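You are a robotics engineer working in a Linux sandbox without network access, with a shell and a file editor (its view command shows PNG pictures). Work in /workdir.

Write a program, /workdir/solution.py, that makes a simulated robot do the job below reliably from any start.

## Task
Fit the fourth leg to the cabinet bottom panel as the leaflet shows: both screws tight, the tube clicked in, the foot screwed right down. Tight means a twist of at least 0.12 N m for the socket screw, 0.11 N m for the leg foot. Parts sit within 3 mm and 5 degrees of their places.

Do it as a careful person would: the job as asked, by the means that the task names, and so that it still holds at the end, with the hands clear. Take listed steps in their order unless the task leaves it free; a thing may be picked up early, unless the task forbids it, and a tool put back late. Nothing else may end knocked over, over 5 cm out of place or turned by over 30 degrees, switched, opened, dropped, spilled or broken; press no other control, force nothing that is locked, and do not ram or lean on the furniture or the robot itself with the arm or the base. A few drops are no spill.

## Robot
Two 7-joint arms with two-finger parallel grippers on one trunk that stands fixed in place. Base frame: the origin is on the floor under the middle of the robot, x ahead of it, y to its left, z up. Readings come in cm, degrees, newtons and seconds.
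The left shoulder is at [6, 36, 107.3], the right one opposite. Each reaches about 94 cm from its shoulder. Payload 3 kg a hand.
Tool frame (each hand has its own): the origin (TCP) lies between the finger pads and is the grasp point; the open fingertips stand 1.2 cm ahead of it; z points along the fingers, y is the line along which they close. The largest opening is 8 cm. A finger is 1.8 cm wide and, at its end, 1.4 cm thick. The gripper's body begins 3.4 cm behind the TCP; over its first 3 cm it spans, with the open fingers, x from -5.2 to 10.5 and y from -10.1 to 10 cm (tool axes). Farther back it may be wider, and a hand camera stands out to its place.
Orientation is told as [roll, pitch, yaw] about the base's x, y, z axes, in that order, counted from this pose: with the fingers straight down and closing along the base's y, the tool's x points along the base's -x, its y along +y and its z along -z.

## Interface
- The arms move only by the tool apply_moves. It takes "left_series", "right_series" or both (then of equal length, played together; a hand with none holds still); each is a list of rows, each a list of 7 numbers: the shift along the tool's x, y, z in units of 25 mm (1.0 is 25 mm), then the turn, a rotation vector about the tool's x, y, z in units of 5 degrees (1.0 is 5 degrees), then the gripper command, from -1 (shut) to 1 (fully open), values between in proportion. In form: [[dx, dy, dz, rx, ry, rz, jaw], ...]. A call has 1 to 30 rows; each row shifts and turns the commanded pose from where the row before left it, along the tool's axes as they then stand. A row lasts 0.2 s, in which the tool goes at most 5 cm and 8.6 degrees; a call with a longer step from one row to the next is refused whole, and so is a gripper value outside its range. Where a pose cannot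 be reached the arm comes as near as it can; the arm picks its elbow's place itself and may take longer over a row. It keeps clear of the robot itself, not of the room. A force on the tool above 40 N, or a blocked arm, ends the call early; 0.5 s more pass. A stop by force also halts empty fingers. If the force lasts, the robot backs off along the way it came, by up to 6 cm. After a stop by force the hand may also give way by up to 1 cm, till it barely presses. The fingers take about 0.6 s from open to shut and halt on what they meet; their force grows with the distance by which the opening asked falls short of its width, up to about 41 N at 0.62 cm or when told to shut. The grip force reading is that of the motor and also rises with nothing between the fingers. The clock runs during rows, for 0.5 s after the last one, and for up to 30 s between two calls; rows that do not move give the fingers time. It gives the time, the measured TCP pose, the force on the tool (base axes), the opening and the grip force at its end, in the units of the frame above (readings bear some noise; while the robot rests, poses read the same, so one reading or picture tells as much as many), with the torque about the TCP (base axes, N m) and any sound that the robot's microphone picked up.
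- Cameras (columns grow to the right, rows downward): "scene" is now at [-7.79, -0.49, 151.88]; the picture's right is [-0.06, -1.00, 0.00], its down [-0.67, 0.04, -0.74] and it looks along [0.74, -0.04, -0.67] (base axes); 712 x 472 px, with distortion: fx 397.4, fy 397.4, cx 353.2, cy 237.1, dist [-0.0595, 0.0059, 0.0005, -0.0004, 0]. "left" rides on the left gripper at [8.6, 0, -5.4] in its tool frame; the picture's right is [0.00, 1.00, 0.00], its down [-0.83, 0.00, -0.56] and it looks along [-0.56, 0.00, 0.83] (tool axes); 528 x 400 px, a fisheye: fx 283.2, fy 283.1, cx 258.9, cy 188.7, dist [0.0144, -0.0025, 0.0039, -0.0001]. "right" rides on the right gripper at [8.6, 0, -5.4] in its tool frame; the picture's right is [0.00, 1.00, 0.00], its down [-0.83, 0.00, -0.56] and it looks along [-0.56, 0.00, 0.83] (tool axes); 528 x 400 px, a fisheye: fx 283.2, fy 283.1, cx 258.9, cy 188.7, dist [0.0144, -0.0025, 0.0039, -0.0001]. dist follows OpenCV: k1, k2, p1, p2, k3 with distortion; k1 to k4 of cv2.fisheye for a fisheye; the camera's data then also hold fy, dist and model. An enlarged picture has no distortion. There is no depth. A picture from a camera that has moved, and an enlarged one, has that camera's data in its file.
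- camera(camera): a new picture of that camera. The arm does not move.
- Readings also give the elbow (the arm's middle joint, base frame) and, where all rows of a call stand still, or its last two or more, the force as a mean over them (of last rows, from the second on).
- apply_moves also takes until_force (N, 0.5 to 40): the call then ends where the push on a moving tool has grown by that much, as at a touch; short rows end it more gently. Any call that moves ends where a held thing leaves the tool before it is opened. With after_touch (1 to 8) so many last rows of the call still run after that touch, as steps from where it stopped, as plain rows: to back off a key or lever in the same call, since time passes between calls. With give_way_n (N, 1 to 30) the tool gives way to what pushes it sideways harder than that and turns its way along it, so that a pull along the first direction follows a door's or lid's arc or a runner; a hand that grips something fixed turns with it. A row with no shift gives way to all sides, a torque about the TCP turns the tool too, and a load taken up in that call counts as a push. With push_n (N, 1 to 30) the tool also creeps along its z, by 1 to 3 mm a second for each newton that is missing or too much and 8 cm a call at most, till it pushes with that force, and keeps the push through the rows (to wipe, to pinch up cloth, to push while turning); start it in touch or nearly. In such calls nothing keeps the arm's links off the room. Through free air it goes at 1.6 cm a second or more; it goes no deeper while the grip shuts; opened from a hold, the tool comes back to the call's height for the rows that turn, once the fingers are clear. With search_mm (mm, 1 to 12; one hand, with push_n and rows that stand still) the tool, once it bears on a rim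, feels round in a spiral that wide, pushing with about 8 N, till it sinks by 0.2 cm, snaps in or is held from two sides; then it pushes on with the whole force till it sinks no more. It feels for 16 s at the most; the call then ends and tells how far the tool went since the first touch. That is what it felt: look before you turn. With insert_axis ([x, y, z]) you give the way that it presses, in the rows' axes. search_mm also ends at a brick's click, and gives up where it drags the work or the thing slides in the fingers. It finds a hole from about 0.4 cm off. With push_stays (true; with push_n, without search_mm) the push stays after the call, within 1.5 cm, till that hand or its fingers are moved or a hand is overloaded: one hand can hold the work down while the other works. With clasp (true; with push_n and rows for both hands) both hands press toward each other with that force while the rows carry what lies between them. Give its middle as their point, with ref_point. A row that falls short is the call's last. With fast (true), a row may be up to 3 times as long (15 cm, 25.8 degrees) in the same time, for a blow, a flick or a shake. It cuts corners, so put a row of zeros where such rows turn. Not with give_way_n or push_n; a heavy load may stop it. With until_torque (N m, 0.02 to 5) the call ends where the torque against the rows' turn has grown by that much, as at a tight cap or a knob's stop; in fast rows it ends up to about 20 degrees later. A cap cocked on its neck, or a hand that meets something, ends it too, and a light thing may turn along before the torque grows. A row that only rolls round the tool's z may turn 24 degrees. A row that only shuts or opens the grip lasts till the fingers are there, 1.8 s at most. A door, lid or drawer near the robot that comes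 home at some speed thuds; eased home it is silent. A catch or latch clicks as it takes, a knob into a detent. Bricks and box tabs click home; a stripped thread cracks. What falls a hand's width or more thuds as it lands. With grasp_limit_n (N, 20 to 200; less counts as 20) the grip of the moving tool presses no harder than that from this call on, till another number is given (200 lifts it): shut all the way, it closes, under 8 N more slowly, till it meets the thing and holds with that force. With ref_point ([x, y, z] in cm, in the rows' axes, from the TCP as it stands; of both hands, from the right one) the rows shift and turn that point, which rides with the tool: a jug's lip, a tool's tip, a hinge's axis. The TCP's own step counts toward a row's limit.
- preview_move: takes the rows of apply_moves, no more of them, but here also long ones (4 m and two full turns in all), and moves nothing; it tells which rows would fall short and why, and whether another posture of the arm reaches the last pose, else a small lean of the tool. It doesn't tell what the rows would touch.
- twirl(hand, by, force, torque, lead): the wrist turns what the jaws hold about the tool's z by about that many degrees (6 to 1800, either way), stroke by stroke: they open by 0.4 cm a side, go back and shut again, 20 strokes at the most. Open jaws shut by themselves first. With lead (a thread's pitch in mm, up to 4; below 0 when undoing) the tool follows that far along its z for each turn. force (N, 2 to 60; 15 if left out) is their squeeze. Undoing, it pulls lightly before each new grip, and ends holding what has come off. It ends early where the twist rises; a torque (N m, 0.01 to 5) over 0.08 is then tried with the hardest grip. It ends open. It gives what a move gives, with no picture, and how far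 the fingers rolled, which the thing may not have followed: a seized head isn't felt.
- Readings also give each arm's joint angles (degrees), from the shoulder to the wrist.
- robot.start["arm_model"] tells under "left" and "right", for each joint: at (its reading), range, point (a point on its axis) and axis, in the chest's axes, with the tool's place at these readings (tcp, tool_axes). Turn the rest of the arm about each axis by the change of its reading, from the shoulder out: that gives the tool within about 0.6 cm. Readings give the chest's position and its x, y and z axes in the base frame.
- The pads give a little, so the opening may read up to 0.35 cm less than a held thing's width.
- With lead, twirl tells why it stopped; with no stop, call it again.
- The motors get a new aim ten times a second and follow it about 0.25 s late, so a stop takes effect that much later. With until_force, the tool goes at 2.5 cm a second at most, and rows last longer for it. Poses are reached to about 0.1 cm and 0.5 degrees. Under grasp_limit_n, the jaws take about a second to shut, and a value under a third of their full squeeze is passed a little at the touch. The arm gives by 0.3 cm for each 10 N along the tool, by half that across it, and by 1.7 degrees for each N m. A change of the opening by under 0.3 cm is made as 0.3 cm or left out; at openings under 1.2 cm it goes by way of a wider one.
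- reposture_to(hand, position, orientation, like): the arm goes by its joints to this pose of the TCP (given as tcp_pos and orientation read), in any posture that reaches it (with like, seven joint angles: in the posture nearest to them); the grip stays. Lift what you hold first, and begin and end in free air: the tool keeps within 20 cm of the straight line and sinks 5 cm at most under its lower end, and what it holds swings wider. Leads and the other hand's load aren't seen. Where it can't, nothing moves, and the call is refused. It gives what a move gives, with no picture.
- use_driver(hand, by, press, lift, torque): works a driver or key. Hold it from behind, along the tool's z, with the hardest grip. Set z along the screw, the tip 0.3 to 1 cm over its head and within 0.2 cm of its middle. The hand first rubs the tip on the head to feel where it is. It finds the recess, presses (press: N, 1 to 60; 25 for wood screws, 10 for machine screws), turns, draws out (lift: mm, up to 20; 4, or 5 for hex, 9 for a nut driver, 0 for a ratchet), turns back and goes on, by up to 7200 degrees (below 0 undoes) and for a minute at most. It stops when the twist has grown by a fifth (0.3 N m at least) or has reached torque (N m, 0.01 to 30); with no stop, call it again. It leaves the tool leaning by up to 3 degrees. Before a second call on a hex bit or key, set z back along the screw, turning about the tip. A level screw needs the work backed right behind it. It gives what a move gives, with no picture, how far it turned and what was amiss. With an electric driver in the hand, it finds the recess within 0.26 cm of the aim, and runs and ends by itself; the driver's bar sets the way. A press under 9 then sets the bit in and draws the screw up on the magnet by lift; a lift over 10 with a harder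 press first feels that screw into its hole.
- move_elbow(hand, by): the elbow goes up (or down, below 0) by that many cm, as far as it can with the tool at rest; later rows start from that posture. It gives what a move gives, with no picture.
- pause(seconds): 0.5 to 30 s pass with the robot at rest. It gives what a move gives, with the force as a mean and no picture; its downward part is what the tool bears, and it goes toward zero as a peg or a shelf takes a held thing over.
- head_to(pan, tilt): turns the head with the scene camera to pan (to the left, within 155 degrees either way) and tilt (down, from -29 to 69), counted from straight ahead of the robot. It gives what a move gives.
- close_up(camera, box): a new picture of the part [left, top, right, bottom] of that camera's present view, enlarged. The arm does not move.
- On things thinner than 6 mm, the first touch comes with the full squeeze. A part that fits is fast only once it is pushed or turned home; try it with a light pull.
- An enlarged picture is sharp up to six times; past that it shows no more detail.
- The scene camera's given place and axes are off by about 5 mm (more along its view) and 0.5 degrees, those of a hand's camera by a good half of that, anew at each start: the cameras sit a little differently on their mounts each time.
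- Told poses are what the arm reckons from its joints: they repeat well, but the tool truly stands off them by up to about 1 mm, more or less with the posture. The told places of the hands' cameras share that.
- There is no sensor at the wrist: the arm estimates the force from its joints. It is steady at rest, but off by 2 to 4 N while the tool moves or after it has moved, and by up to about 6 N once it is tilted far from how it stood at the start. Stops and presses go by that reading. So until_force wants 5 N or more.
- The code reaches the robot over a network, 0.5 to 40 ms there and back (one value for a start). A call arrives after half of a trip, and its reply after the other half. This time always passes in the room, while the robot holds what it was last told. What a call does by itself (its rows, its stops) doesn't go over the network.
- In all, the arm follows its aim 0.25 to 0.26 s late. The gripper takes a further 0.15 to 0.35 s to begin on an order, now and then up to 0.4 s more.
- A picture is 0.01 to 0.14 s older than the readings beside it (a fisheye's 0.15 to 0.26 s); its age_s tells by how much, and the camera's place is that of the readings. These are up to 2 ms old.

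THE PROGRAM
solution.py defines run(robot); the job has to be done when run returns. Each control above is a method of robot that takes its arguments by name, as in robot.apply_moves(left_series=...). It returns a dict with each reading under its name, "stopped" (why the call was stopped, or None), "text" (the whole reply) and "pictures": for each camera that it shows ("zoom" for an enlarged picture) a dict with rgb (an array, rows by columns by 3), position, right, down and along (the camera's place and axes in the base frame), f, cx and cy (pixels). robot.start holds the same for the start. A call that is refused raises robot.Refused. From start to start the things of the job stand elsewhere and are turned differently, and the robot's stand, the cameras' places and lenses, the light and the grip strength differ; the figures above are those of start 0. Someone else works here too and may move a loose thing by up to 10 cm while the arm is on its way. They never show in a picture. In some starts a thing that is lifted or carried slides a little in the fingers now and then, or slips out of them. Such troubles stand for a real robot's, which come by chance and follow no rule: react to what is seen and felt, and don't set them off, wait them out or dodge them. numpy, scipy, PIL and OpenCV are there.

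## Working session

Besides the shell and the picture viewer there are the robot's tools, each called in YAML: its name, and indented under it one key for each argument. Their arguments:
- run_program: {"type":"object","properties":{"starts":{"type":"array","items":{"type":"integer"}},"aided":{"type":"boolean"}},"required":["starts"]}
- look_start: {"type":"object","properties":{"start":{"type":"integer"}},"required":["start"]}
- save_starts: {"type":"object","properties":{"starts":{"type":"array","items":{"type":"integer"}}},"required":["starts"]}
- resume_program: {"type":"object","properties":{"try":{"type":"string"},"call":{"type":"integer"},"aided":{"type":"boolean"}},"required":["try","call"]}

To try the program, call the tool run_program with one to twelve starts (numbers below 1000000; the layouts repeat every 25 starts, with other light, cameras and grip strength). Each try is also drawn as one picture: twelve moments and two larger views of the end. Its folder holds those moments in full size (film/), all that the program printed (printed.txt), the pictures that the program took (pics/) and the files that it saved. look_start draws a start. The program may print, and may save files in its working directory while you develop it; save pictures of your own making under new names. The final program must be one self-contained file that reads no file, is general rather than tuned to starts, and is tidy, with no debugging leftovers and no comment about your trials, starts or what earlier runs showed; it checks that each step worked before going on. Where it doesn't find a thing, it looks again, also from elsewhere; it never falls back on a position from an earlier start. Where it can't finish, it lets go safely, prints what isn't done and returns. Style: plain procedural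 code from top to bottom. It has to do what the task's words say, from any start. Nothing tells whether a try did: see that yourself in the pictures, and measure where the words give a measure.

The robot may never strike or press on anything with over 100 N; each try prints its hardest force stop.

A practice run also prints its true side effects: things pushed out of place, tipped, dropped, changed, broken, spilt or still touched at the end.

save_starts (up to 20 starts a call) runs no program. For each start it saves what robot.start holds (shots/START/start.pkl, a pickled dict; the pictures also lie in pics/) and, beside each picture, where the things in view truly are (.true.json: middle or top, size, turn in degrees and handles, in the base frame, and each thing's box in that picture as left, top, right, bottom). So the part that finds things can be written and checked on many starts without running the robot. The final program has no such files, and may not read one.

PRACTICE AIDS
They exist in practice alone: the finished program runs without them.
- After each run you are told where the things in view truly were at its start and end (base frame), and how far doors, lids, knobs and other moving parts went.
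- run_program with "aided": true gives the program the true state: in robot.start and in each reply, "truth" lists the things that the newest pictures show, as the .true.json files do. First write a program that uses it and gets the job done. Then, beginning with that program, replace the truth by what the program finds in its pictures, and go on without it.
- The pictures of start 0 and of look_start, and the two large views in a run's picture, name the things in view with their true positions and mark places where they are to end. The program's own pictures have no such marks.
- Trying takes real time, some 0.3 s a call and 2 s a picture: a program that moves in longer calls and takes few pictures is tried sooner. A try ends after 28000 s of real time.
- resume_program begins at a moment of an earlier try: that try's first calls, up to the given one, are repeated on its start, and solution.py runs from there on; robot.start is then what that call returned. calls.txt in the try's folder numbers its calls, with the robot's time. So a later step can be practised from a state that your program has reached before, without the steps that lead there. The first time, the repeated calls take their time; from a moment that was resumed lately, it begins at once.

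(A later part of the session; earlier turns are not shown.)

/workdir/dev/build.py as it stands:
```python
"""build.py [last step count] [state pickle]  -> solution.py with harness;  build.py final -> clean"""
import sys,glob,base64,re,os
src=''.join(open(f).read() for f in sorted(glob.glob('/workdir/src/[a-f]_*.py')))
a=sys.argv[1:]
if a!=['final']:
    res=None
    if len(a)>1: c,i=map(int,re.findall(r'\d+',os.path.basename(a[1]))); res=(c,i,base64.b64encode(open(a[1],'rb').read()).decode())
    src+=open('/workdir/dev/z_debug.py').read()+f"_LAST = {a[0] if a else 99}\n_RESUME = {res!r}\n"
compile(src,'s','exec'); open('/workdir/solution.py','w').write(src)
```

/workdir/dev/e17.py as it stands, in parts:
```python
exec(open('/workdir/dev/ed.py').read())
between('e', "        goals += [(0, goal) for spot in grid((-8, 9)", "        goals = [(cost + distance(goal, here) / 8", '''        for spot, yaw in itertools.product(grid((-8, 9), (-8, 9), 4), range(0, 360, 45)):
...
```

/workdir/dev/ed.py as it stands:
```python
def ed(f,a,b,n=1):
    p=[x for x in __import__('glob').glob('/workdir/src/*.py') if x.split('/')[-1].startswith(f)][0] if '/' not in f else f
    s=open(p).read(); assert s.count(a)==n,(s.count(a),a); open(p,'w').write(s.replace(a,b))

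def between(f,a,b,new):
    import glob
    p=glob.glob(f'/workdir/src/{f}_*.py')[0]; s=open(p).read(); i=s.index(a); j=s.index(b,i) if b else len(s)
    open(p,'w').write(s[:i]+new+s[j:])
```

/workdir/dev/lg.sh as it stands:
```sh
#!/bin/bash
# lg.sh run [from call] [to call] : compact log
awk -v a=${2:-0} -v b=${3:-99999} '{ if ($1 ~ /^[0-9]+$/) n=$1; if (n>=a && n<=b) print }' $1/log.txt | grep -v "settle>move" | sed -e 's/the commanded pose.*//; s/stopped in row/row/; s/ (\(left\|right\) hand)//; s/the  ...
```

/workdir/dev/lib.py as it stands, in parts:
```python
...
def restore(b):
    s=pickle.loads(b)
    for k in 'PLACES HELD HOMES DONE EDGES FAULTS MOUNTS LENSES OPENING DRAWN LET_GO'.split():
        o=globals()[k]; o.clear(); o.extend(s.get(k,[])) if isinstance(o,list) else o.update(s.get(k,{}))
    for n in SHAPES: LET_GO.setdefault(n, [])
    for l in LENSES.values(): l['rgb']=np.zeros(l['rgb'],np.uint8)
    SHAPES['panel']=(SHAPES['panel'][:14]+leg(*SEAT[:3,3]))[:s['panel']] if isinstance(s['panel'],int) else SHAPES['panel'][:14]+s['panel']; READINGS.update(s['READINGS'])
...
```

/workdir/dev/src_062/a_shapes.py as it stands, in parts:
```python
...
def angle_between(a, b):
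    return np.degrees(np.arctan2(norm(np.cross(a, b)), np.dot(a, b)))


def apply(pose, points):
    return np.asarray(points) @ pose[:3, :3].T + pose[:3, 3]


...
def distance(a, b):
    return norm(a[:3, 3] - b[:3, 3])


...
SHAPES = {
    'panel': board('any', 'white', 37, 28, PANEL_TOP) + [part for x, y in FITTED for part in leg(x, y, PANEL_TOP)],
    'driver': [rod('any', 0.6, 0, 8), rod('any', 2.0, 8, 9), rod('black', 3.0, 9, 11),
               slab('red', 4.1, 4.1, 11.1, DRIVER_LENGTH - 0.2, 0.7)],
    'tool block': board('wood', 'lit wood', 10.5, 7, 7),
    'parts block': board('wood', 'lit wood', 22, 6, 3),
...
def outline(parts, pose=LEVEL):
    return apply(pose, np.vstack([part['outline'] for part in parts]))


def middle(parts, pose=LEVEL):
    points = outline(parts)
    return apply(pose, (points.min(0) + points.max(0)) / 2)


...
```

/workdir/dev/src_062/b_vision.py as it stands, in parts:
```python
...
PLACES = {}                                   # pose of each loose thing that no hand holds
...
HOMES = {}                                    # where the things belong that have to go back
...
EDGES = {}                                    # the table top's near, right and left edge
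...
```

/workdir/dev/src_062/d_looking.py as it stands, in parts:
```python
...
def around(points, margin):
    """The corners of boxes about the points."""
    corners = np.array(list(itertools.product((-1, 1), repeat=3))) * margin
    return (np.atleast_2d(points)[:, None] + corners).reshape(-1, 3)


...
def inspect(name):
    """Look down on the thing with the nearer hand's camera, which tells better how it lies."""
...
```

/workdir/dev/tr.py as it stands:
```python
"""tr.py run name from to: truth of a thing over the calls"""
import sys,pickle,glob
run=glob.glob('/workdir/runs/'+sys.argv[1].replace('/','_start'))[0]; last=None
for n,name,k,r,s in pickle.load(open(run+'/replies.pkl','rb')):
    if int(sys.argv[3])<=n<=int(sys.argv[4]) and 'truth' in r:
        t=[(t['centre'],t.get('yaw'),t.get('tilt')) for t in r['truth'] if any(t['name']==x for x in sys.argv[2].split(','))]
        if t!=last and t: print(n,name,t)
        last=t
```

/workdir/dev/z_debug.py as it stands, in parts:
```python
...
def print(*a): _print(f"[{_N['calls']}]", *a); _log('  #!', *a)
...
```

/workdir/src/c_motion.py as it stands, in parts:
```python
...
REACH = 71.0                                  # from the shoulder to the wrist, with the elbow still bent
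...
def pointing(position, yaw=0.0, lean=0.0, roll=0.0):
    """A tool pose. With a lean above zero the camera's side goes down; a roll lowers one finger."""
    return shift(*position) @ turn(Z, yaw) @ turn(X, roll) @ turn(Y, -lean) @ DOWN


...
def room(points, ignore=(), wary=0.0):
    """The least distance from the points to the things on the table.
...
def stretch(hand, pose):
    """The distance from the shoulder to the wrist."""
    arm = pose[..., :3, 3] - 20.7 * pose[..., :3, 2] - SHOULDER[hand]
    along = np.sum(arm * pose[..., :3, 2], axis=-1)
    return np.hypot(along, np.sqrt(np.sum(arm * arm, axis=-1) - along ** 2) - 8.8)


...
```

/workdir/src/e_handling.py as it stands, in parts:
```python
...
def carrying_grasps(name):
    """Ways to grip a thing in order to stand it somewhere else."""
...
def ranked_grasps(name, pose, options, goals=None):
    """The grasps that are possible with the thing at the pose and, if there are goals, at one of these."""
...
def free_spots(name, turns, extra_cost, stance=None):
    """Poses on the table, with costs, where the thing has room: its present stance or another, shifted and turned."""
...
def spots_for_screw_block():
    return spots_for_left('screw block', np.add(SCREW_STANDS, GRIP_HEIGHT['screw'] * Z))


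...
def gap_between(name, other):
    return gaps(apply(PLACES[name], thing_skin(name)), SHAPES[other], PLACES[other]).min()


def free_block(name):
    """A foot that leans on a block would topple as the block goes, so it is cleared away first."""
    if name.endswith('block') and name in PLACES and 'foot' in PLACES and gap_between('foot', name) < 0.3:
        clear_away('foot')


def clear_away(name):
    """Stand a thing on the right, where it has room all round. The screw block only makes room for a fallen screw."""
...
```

run_program:
  starts: [188,213]
  aided: true

```text
start 188: the program ran to its end; ended at 645 s after 482 calls; force stops 0; side effects: lg foot on the floor; picture: runs/063_start188/film.png
truly, at the start (base frame, cm): cabinet bottom panel middle [83.8, 24.2, 80.1], turned -80.0 degrees; leg socket middle [64.3, -4.6, 77.8], turned -100.0 degrees; socket screw middle [76.7, -1.3, 77.2], turned 78.0 degrees; socket screw middle [75.6, -6.2, 77.2], turned 78.0 degrees; leg tube middle [79.1, -28.4, 75.7], turned 25.0 degrees; leg foot middle [58.0, -13.0, 76.1], turned -63.0 degrees; leg parts block middle [63.2, -10.5, 75.5], turned -100.0 degrees; electric cross screwdriver middle [89.4, -14.0, 89.9], turned -90.0 degrees; way bar (green end pushed in: it drives in; red: o middle [88.9, -14.0, 84.8], slid to 0.5 (shut -0.5, open 0.5); cross screwdriver middle [62.1, 19.7, 75.5], turned -94.0 degrees; electric cross screwdriver shaft middle [89.5, -14.0, 79.5], turned to 0.0 degrees (shut 0.0, open 360.0); screw block middle [76.1, -3.7, 75.5], turned -102.0 degrees; tool block middle [89.5, -14.0, 77.5], turned -90.0 degrees
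truly, at the end (base frame, cm): cabinet bottom panel middle [84.0, 24.8, 80.1], turned -80.0 degrees; leg socket middle [77.3, 11.4, 76.7], turned -80.0 degrees; socket screw middle [77.8, 8.2, 75.7], turned 159.0 degrees; socket screw middle [76.7, 14.6, 75.7], turned 158.0 degrees; leg tube middle [77.3, 11.4, 80.2], turned -61.0 degrees; leg foot middle [28.8, -5.8, 1.9], turned -80.0 degrees
truly, parts that move: way bar (green end pushed in: it drives in; red: o slides from -5 (shut) to 5 (open) mm: 5 at the start, 5 to 5 on the way, 5 at the end; electric cross screwdriver shaft turns from 0 (shut) to 360 (open) degrees: 0 at the start, -5459.6 to 0 on the way, -5459.6 at the end
[333] Trouble: the foot is not where it was
[356] Trouble: the foot is not to be found
[379] Trouble: the foot is not to be found
[403] Trouble: the foot is not where it was
[426] Trouble: the foot is not to be found
[449] Trouble: the foot is not to be found
[482] Not done: stand the foot on its thread; screw the foot down

start 213: the program ran to its end; ended at 606 s after 372 calls; force stops 0; side effects: none; picture: runs/063_start213/film.png
truly, at the start (base frame, cm): cabinet bottom panel middle [83.8, 24.2, 80.1], turned -80.0 degrees; leg socket middle [64.3, -4.6, 77.8], turned -100.0 degrees; socket screw middle [76.7, -1.3, 77.2], turned 78.0 degrees; socket screw middle [75.6, -6.2, 77.2], turned 78.0 degrees; leg tube middle [79.1, -28.4, 75.7], turned 25.0 degrees; leg foot middle [58.0, -13.0, 76.1], turned -63.0 degrees; cross screwdriver middle [62.1, 19.7, 75.5], turned -94.0 degrees; electric cross screwdriver middle [89.4, -14.0, 89.9], turned -90.0 degrees; leg parts block middle [63.2, -10.5, 75.5], turned -100.0 degrees; way bar (green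 end pushed in: it drives in; red: o middle [88.9, -14.0, 84.8], slid to 0.5 (shut -0.5, open 0.5); screw block middle [76.1, -3.7, 75.5], turned -102.0 degrees; electric cross screwdriver shaft middle [89.5, -14.0, 79.5], turned to 0.0 degrees (shut 0.0, open 360.0); tool block middle [89.5, -14.0, 77.5], turned -90.0 degrees
truly, at the end (base frame, cm): cabinet bottom panel middle [83.8, 24.2, 80.1], turned -80.0 degrees; leg socket middle [77.0, 10.8, 76.7], turned -80.0 degrees; socket screw middle [77.6, 7.6, 75.7], turned -165.0 degrees; socket screw middle [76.5, 14.1, 75.7], turned -147.0 degrees; leg tube middle [77.0, 10.8, 80.2], turned -131.0 degrees; leg foot middle [77.0, 10.8, 84.2], turned -13.0 degrees
truly, parts that move: way bar (green end pushed in: it drives in; red: o slides from -5 (shut) to 5 (open) mm: 5 at the start, 5 to 5 on the way, 5 at the end; electric cross screwdriver shaft turns from 0 (shut) to 360 (open) degrees: 0 at the start, -5419.6 to 0 on the way, -5419.6 at the end
[372] The leg is fitted.
```

```bash
cd /workdir; python3 dev/tr.py 063/188 "leg foot" 0 400;  W=165 dev/lg.sh runs/063_start188 63 125 | grep -v "outline share\|look close_up"; echo; W=165 dev/lg.sh runs/063_start213 63 125 | grep -v "outline share\|look close_up" | head -40
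```

```text
1 head_to [([58.0, -13.0, 76.1], -63.0, 5)]
77 apply_moves [([58.0, -13.0, 76.1], -63.0, 4)]
78 apply_moves [([41.2, -9.1, 13.7], -122.0, 115)]
79 preview_move [([40.3, -8.9, 11.9], -132.0, 132)]
80 apply_moves [([28.8, -5.8, 1.9], -80.0, 60)]
63 t67 seat_socket>move L [75.78 11.27 77.82] [ 0 1 -154] F[ 2 0 -1] w4.02 j[ 28 -32 52 -119] |stopped: row 10: TOUCH; 
64 t68 seat_socket>release>set_opening L [75.78 11.27 77.82] [ 0 1 -154] F[ 2 0 -1] w6.83 j[ 28 -32 52 -119]
65 t69 seat_socket>release>move L [75.66 11.26 83.79] [ 0 1 -154] F[ 2 -2 -1] w6.83 j[ 30 -30 56 -120]
#STEP stand the screws in their holes call 65
67 t92 take>park>travel L [ 39.87 54.94 103.92] [ 0 0 -110] F[ 1 0 -1] w6.83 j[ 16 9 57 -147]
68 t94 take>park>reposture reposture_to L [ 40. 54.99 104.04] [ 0 0 -110] F[2 0 0] w6.83 j[ -30 -17 58 -125]
70 t98 lift>take>travel R [63.96 -6.95 86.34] [ 0 0 79] F[-1 0 -1] w7.4 j[ 8 -7 43 -48]
 # seen parts block err [ 0.05 -0.62 0. ] tilt 0.0/0 yaw -0.5
 # seen screw block err [-0.14 -0.25 0. ] tilt 0.0/0 yaw -0.6
 # seen foot err [ 0.34 -0.09 -0.05] tilt 0.0/5 yaw -77.3
74 t102 lift>take>travel R [63.89 -7.42 86.27] [ 0 0 80] F[ 0 -1 -2] w7.4 j[ 8 -7 43 -49]
76 t105 take>grip>move R [64.04 -7.61 76.3 ] [ 0 0 80] F[ 2 -1 -2] w7.4 j[ 7 -9 34 -48]
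77 t107 take>grip>set_opening R [63.96 -7.59 76.34] [ 0 0 79] F[ 0 -2 1] w5.99 j[ 7 -9 33 -48]
78 t108 take>lift_off>move R [64. -7.59 80.35] [ 0 0 79] F[ 0 -2 -6] w5.99 j[ 8 -8 37 -48] |heard: thud
80 t110 set_down>go_over>travel R [ 66.99 -20.29 78.25] [ 0 0 79] F[ 0 1 -4] w5.99 j[ 6 -6 34 -60] |heard: thud
81 t112 clear_away>set_down>move R [ 66.98 -20.43 76.33] [ 0 0 79] F[ 2 -1 -3] w5.99 j[ 5 -7 32 -60] |stopped: row 7: TOUCH; 
82 t113 set_down>release>set_opening R [ 66.99 -20.43 76.35] [ 0 0 79] F[ 1 -1 -1] w7.4 j[ 5 -7 32 -60]
83 t114 set_down>release>move R [ 66.87 -20.39 82.27] [ 0 0 79] F[ 0 -1 -3] w7.4 j[ 6 -6 37 -61]
85 t117 lift>take>travel R [76.27 -3.15 85.96] [ 0 -15 77] F[ 0 -1 0] w6.18 j[ 15 1 46 -57]
 # seen screw block err [0.25 0.04 0. ] tilt 0.0/0 yaw -0.1
89 t120 lift>take>travel R [76.54 -2.57 86. ] [ 0 -15 78] F[ 1 -1 -1] w6.18 j[ 15 1 46 -57]
91 t123 take>grip>move R [77.09 -0.04 76.19] [ 0 -15 78] F[-2 0 0] w6.18 j[ 14 0 43 -57]
92 t124 take>grip>set_opening R [77.11 -0.09 76.18] [ 0 -15 78] F[-1 1 0] w5.0 j[ 14 0 43 -57]
93 t125 take>lift_off>move R [77.1 -0.12 80.15] [ 0 -15 78] F[ 0 2 -4] w5.0 j[ 14 0 45 -56]
95 t126 set_down>go_over>travel R [71.02 -0.41 78.42] [ 0 -15 78] F[ 0 1 -2] w5.0 j[ 15 0 34 -55]
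96 t128 carry>set_down>move R [71.07 -0.37 76.18] [ 0 -15 77] F[ 0 1 -2] w5.0 j[ 15 0 32 -55] |stopped: row 8: TOUCH; 
97 t130 set_down>release>set_opening R [71.07 -0.36 76.18] [ 0 -15 77] F[ 0 1 -1] w6.18 j[ 15 0 32 -55]
98 t131 set_down>release>move R [70.67 -1.89 82.02] [ 0 -15 77] F[-1 0 -2] w6.18 j[ 16 1 34 -55]
100 t135 take>park>travel R [ 39.79 -54.89 103.92] [ 0 0 77] F[ 0 0 -1] w6.18 j[ -3 -1 56 -106]
102 t140 take_screw>take>travel L [69.72 -6.23 88.56] [ 0 0 -102] F[ 0 -1 0] w3.13 j[ -2 2 62 -70]
 # seen screw block err [-0.02 0.07 0. ] tilt 0.0/0 yaw -0.2
 # screw screw err [0.01 0.02 0.05] tilt 0.0/0 yaw 0.5
106 t142 take_screw>take>travel L [69.52 -6.46 88.78] [ 0 0 -102] F[ 0 -1 -1] w3.13 j[ -2 2 62 -70]
108 t145 take>grip>move L [69.61 -6.36 79.21] [ 0 0 -102] F[ 0 -1 -1] w3.13 j[ -1 1 54 -69]
109 t147 take>grip>move L [69.6 -6.34 78.67] [ 0 0 -102] F[1 0 0] w3.13 j[ -1 1 54 -69]
110 t149 take>grip>set_opening L [69.61 -6.34 78.68] [ 0 0 -102] F[1 0 0] w1.03 j[ -1 1 54 -69]
111 t150 take>lift_off>move L [69.57 -6.38 82.68] [ 0 0 -102] F[ 0 -1 0] w1.0 j[ -1 1 57 -69]
113 t152 sight_seat>go_to_any>travel L [74.65 6.47 86.85] [ 0 0 -105] F[ 2 -1 0] w1.0 j[ -3 3 56 -83]
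 # seat [75.88 11.33 75.9 ] -78.59 socket err [-0.02 0.03 0.05] tilt 0.0/0 yaw 0.4
117 t156 show_load>go_to_any>travel L [82.07 27.15 80.47] [ 0 0 -90] F[ 0 -1 -1] w1.0 j[ -5 5 56 -86]
 # load [-0.02 0.04 2.43] [ 0. -0.01 -1. ] screw err [-0.01 0.03 -0.01] tilt 0.5/1 yaw 0.9
121 t158 lower_into>go_over>travel L [75.18 14.65 80.54] [ -1 0 -79] F[ 1 0 -1] w1.0 j[ -7 8 49 -66]
123 t162 set_screws>lower_into>move L [75.2 14.58 78.32] [ -1 0 -78] F[2 0 1] w1.03 j[ -7 8 48 -65] |stopped: row 8: TOUCH; 
124 t163 set_screws>feel_screw>set_opening L [75.19 14.58 78.32] [ -1 0 -78] F[1 0 1] w2.21 j[ -7 8 48 -65]
125 t164 set_screws>feel_screw>move L [75.17 14.5 78.32] [ 0 0 -79] F[ 1 -1 0] w2.21 j[ -7 8 46 -66]

65 t77 take>grip>move R [75.34 -7.24 76.35] [ 0 0 78] F[0 2 1] w6.2 j[ 6 -6 50 -52]
66 t78 take>grip>set_opening R [75.34 -7.25 76.32] [ 0 0 78] F[1 2 0] w4.98 j[ 6 -6 50 -52]
67 t79 take>lift_off>move R [75.33 -7.25 80.24] [ 0 0 78] F[3 1 0] w4.98 j[ 6 -6 52 -52]
69 t81 set_down>go_over>travel R [65.29 4.68 78.39] [ 0 0 78] F[2 1 1] w4.98 j[ 6 -7 46 -40]
70 t83 carry>set_down>move R [65.36 4.58 76.33] [ 0 0 78] F[-1 3 0] w4.98 j[ 6 -7 44 -40] |stopped: row 7: TOUCH; 
71 t84 set_down>release>set_opening R [65.27 4.56 76.33] [ 0 0 78] F[0 2 0] w6.18 j[ 6 -7 44 -40]
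72 t86 set_down>release>move R [65.24 4.5 82.38] [ 0 0 78] F[ 0 2 -1] w6.18 j[ 7 -7 48 -40]
74 t90 take>park>travel R [ 39.78 -54.85 104.01] [ 0 0 78] F[-1 1 -1] w6.18 j[ -18 -10 57 -100]
76 t94 take_screw>take>travel L [65.42 5.74 88.73] [ 0 0 -102] F[1 1 0] w3.12 j[ -4 3 47 -76]
 # seen screw block err [-0.02 0.03 0. ] tilt 0.0/0 yaw 0.3
 # screw screw err [-0.1 0.23 -0.05] tilt 0.0/9 yaw -50.6
80 t98 take_screw>take>travel L [65.5 5.61 88.63] [ 0 0 -154] F[0 1 1] w3.12 j[ 5 -4 48 -124]
 # seen parts block err [-0.07 -0.04 0. ] tilt 0.0/0 yaw -0.3
 # seen screw block err [-0.02 -0.02 0. ] tilt 0.0/0 yaw 0.2
 # screw screw err [-0.11 0.16 -0.05] tilt 0.0/9 yaw -53.7
84 t100 take_screw>take>travel L [65.46 5.68 88.71] [ 0 0 -156] F[0 0 0] w3.12 j[ 6 -4 47 -127]
86 t103 take>grip>move L [65.54 5.67 79.2 ] [ 0 0 -157] F[ 2 -1 1] w3.12 j[ 4 -5 39 -127]
87 t105 take>grip>move L [65.45 5.6 78.75] [ 0 0 -156] F[1 0 1] w3.12 j[ 4 -4 38 -127]
88 t107 take>grip>set_opening L [65.45 5.6 78.76] [ 0 0 -156] F[1 0 1] w1.0 j[ 4 -4 38 -127]
89 t108 take>lift_off>move L [65.43 5.64 82.65] [ 0 0 -156] F[-1 0 -1] w1.0 j[ 5 -4 42 -127]
91 t109 sight_seat>go_to_any>travel L [72.74 8.21 86.96] [ 0 0 -150] F[0 0 0] w1.0 j[ 4 -3 53 -126]
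 # seat [77.08 10.77 75.9 ] -79.96 socket err [-0.02 -0.03 0.05] tilt 0.0/0 yaw 0.0
95 t112 show_load>go_to_any>travel L [81.89 22.76 80.44] [ 0 0 -150] F[ 1 -1 0] w1.0 j[ 2 -2 57 -139]
 # load [ 0.02 -0. 2.54] [-0. 0. -1.] screw err [-0.05 -0.04 0.02] tilt 0.3/0 yaw -52.8
99 t116 lower_into>go_over>travel L [76.51 14.02 80.78] [ 0 0 -80] F[1 0 0] w1.0 j[-10 11 50 -68]
101 t118 set_screws>lower_into>move L [76.48 14.01 78.4 ] [ 0 0 -80] F[1 0 2] w1.0 j[-10 11 48 -68] |stopped: row 7: TOUCH; 
102 t119 set_screws>feel_screw>set_opening L [76.48 14.02 78.4 ] [ 0 0 -80] F[ 1 -1 1] w2.18 j[-10 11 48 -68]
103 t120 set_screws>feel_screw>move L [76.46 14.02 78.28] [ 0 0 -80] F[ 0 -1 2] w2.18 j[-10 11 49 -68]
104 t122 set_screws>feel_screw>set_opening L [76.46 14.02 78.28] [ 0 0 -80] F[ 0 -1 1] w0.98 j[-10 11 49 -68]
105 t123 set_screws>feel_screw>set_opening L [76.47 14.02 78.29] [ 0 0 -80] F[0 0 1] w2.18 j[-10 11 49 -68]
106 t124 set_screws>feel_screw>move L [76.52 14.05 84.25] [ 0 0 -80] F[2 0 0] w2.18 j[-10 10 54 -67]
 # felt True
108 t126 take_screw>take>travel L [66.52 10.46 88.73] [ 0 0 -102] F[1 0 0] w3.08 j[ -6 4 46 -81]
 # seen screw block err [-0.04 -0.01 0. ] tilt 0.0/0 yaw 0.4
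 # screw screw err [ 0.08 -0.15 -0.05] tilt 0.0/12 yaw -34.7
112 t129 take_screw>take>travel L [66.59 10.57 88.69] [ 0 0 -137] F[0 0 1] w3.08 j[ -1 0 46 -114]
116 t134 take>grip>move L [66.52 10.57 79.17] [ 0 0 -137] F[ 0 -1 1] w3.08 j[ 0 0 37 -113]
117 t136 take>grip>move L [66.43 10.56 78.7 ] [ 0 0 -137] F[ 1 -1 1] w3.08 j[ 0 0 36 -114]
118 t138 take>grip>set_opening L [66.43 10.56 78.7 ] [ 0 0 -137] F[ 1 -1 1] w1.0 j[ 0 0 36 -114]
119 t139 take>lift_off>move L [66.42 10.51 82.75] [ 0 0 -137] F[0 0 0] w1.0 j[ -1 1 40 -114]
```

```bash
cd /workdir; cat > /tmp/w.py <<'E'
exec(open('/workdir/dev/lib.py').read())
restore(open('/workdir/runs/063_start188/state_65_4.pkl','rb').read())
print({k:(v[:3,3],round(angle_between(v[:3,2],Z))) for k,v in PLACES.items()}, EDGES, HOMES.keys())
print(gap_between('foot','parts block'))
name='foot'
def extra_cost(goal):
    if stretch('right', pointing(goal[:3, 3])) > REACH - 5 or middle(SHAPES[name], goal)[1] > -20:
        return np.inf
    near = room(apply(goal, around(middle(SHAPES[name]), np.ptp(outline(SHAPES[name]), axis=0) / 2 + 2)), [name])
    return 3 * (3 - near) + (-goal[0, 2] if name == 'tube' else distance(goal, PLACES[name]) / 20)
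goals=free_spots(name,(0,-45,45),extra_cost); print(len(goals))
for c,(h,g) in itertools.islice(ranked_grasps(name,PLACES[name],carrying_grasps(name),goals),5): print(c,h,(PLACES[name]@g)[:3,2])
print('--')
goals=spots_for_screw_block(); print(len(goals), sorted([(round(c,1),g[:2,3]) for c,g in goals],key=lambda x:x[0])[:5])
for c,(h,g) in itertools.islice(ranked_grasps('screw block',PLACES['screw block'],carrying_grasps('screw block'),goals),5): print(c,h)
E
python3 /tmp/w.py
```

```text
{'driver': (array([ 88.8 , -13.87,  74.6 ]), 0), 'tool block': (array([ 89.68, -13.8 ,  74.  ]), 0), 'parts block': (array([ 63.19, -10.35,  74.  ]), 0), 'screw block': (array([76.12, -3.36, 74.  ]), 0), 'screwdriver': (array([62.45, 25.33, 75.45]), 86), 'foot': (array([ 59.7 , -13.11,  78.1 ]), 180), 'tube': (array([ 79.26, -28.22,  75.7 ]), 90), 'panel': (array([81.91, 25.08, 74.  ]), 0)} {'near': np.float64(55.6575912640711), 'right': np.float64(-50.88690098206048), 'left': np.float64(70.82082355580641)} dict_keys(['panel'])
-1.1999999999999886
318
--
0 []
```

```bash
cd /workdir; python3 - <<'E'
exec(open('/workdir/dev/ed.py').read())
ed('e','''gap_between('foot', name) < 0.3:
        clear_away('foot')
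''','''gap_between('foot', name) < 0.3:
        inspect('foot')
        if gap_between('foot', name) < 0.3:
            clear_away('foot')
''')
E
python3 dev/build.py 5 runs/063_start188/state_65_4.pkl
```

```text
(no output)
```

resume_program:
  try: "063_start188"
  call: 65
  aided: true

```text
start 188: the program ran to its end; ended at 224 s after 114 calls; force stops 0; side effects: none; picture: runs/064_start188/film.png
truly, at the start (base frame, cm): cabinet bottom panel middle [83.8, 24.2, 80.1], turned -80.0 degrees; leg socket middle [64.3, -4.6, 77.8], turned -100.0 degrees; socket screw middle [76.7, -1.3, 77.2], turned 78.0 degrees; socket screw middle [75.6, -6.2, 77.2], turned 78.0 degrees; leg tube middle [79.1, -28.4, 75.7], turned 25.0 degrees; leg foot middle [58.0, -13.0, 76.1], turned -63.0 degrees; leg parts block middle [63.2, -10.5, 75.5], turned -100.0 degrees; electric cross screwdriver middle [89.4, -14.0, 89.9], turned -90.0 degrees; way bar (green end pushed in: it drives in; red: o middle [88.9, -14.0, 84.8], slid to 0.5 (shut -0.5, open 0.5); cross screwdriver middle [62.1, 19.7, 75.5], turned -94.0 degrees; electric cross screwdriver shaft middle [89.5, -14.0, 79.5], turned to 0.0 degrees (shut 0.0, open 360.0); screw block middle [76.1, -3.7, 75.5], turned -102.0 degrees; tool block middle [89.5, -14.0, 77.5], turned -90.0 degrees
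truly, at the end (base frame, cm): cabinet bottom panel middle [82.3, 24.9, 80.1], turned -79.0 degrees; leg socket middle [75.9, 11.3, 76.7], turned -79.0 degrees; socket screw middle [76.5, 8.1, 76.9], turned 101.0 degrees; socket screw middle [75.2, 14.6, 76.9], turned 75.0 degrees; leg tube middle [79.1, -28.4, 75.7], turned 25.0 degrees; leg foot middle [66.7, -27.9, 76.0], turned -66.0 degrees
truly, parts that move: way bar (green end pushed in: it drives in; red: o slides from -5 (shut) to 5 (open) mm: 5 at the start, 5 to 5 on the way, 5 at the end; electric cross screwdriver shaft turns from 0 (shut) to 360 (open) degrees: 0 at the start, 0 to 0 on the way, 0 at the end
[179] The leg is fitted.
```

```bash
cd /workdir; python3 dev/build.py final; python3 -m pyflakes solution.py 2>&1 | head; python3 - <<'E'
import ast,re,collections
src=open('/workdir/solution.py').read()
t=ast.parse(src)
names=[]
for n in t.body:
    if isinstance(n,(ast.FunctionDef,ast.ClassDef)): names.append(n.name)
    elif isinstance(n,ast.Assign):
        for x in n.targets:
            names+= [e.id for e in ast.walk(x) if isinstance(e,ast.Name)]
for n in set(names):
    if len(re.findall(r'\b'+n+r'\b',src))<2: print('unused',n)
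print([k for k,v in collections.Counter(names).items() if v>1])
print(len(src.splitlines()), max(map(len,src.splitlines())), sum(len(l)>125 for l in src.splitlines()))
# unused default params
E
```

```text
python3.13: No module named pyflakes
unused run
['BIT']
2507 135 15
```

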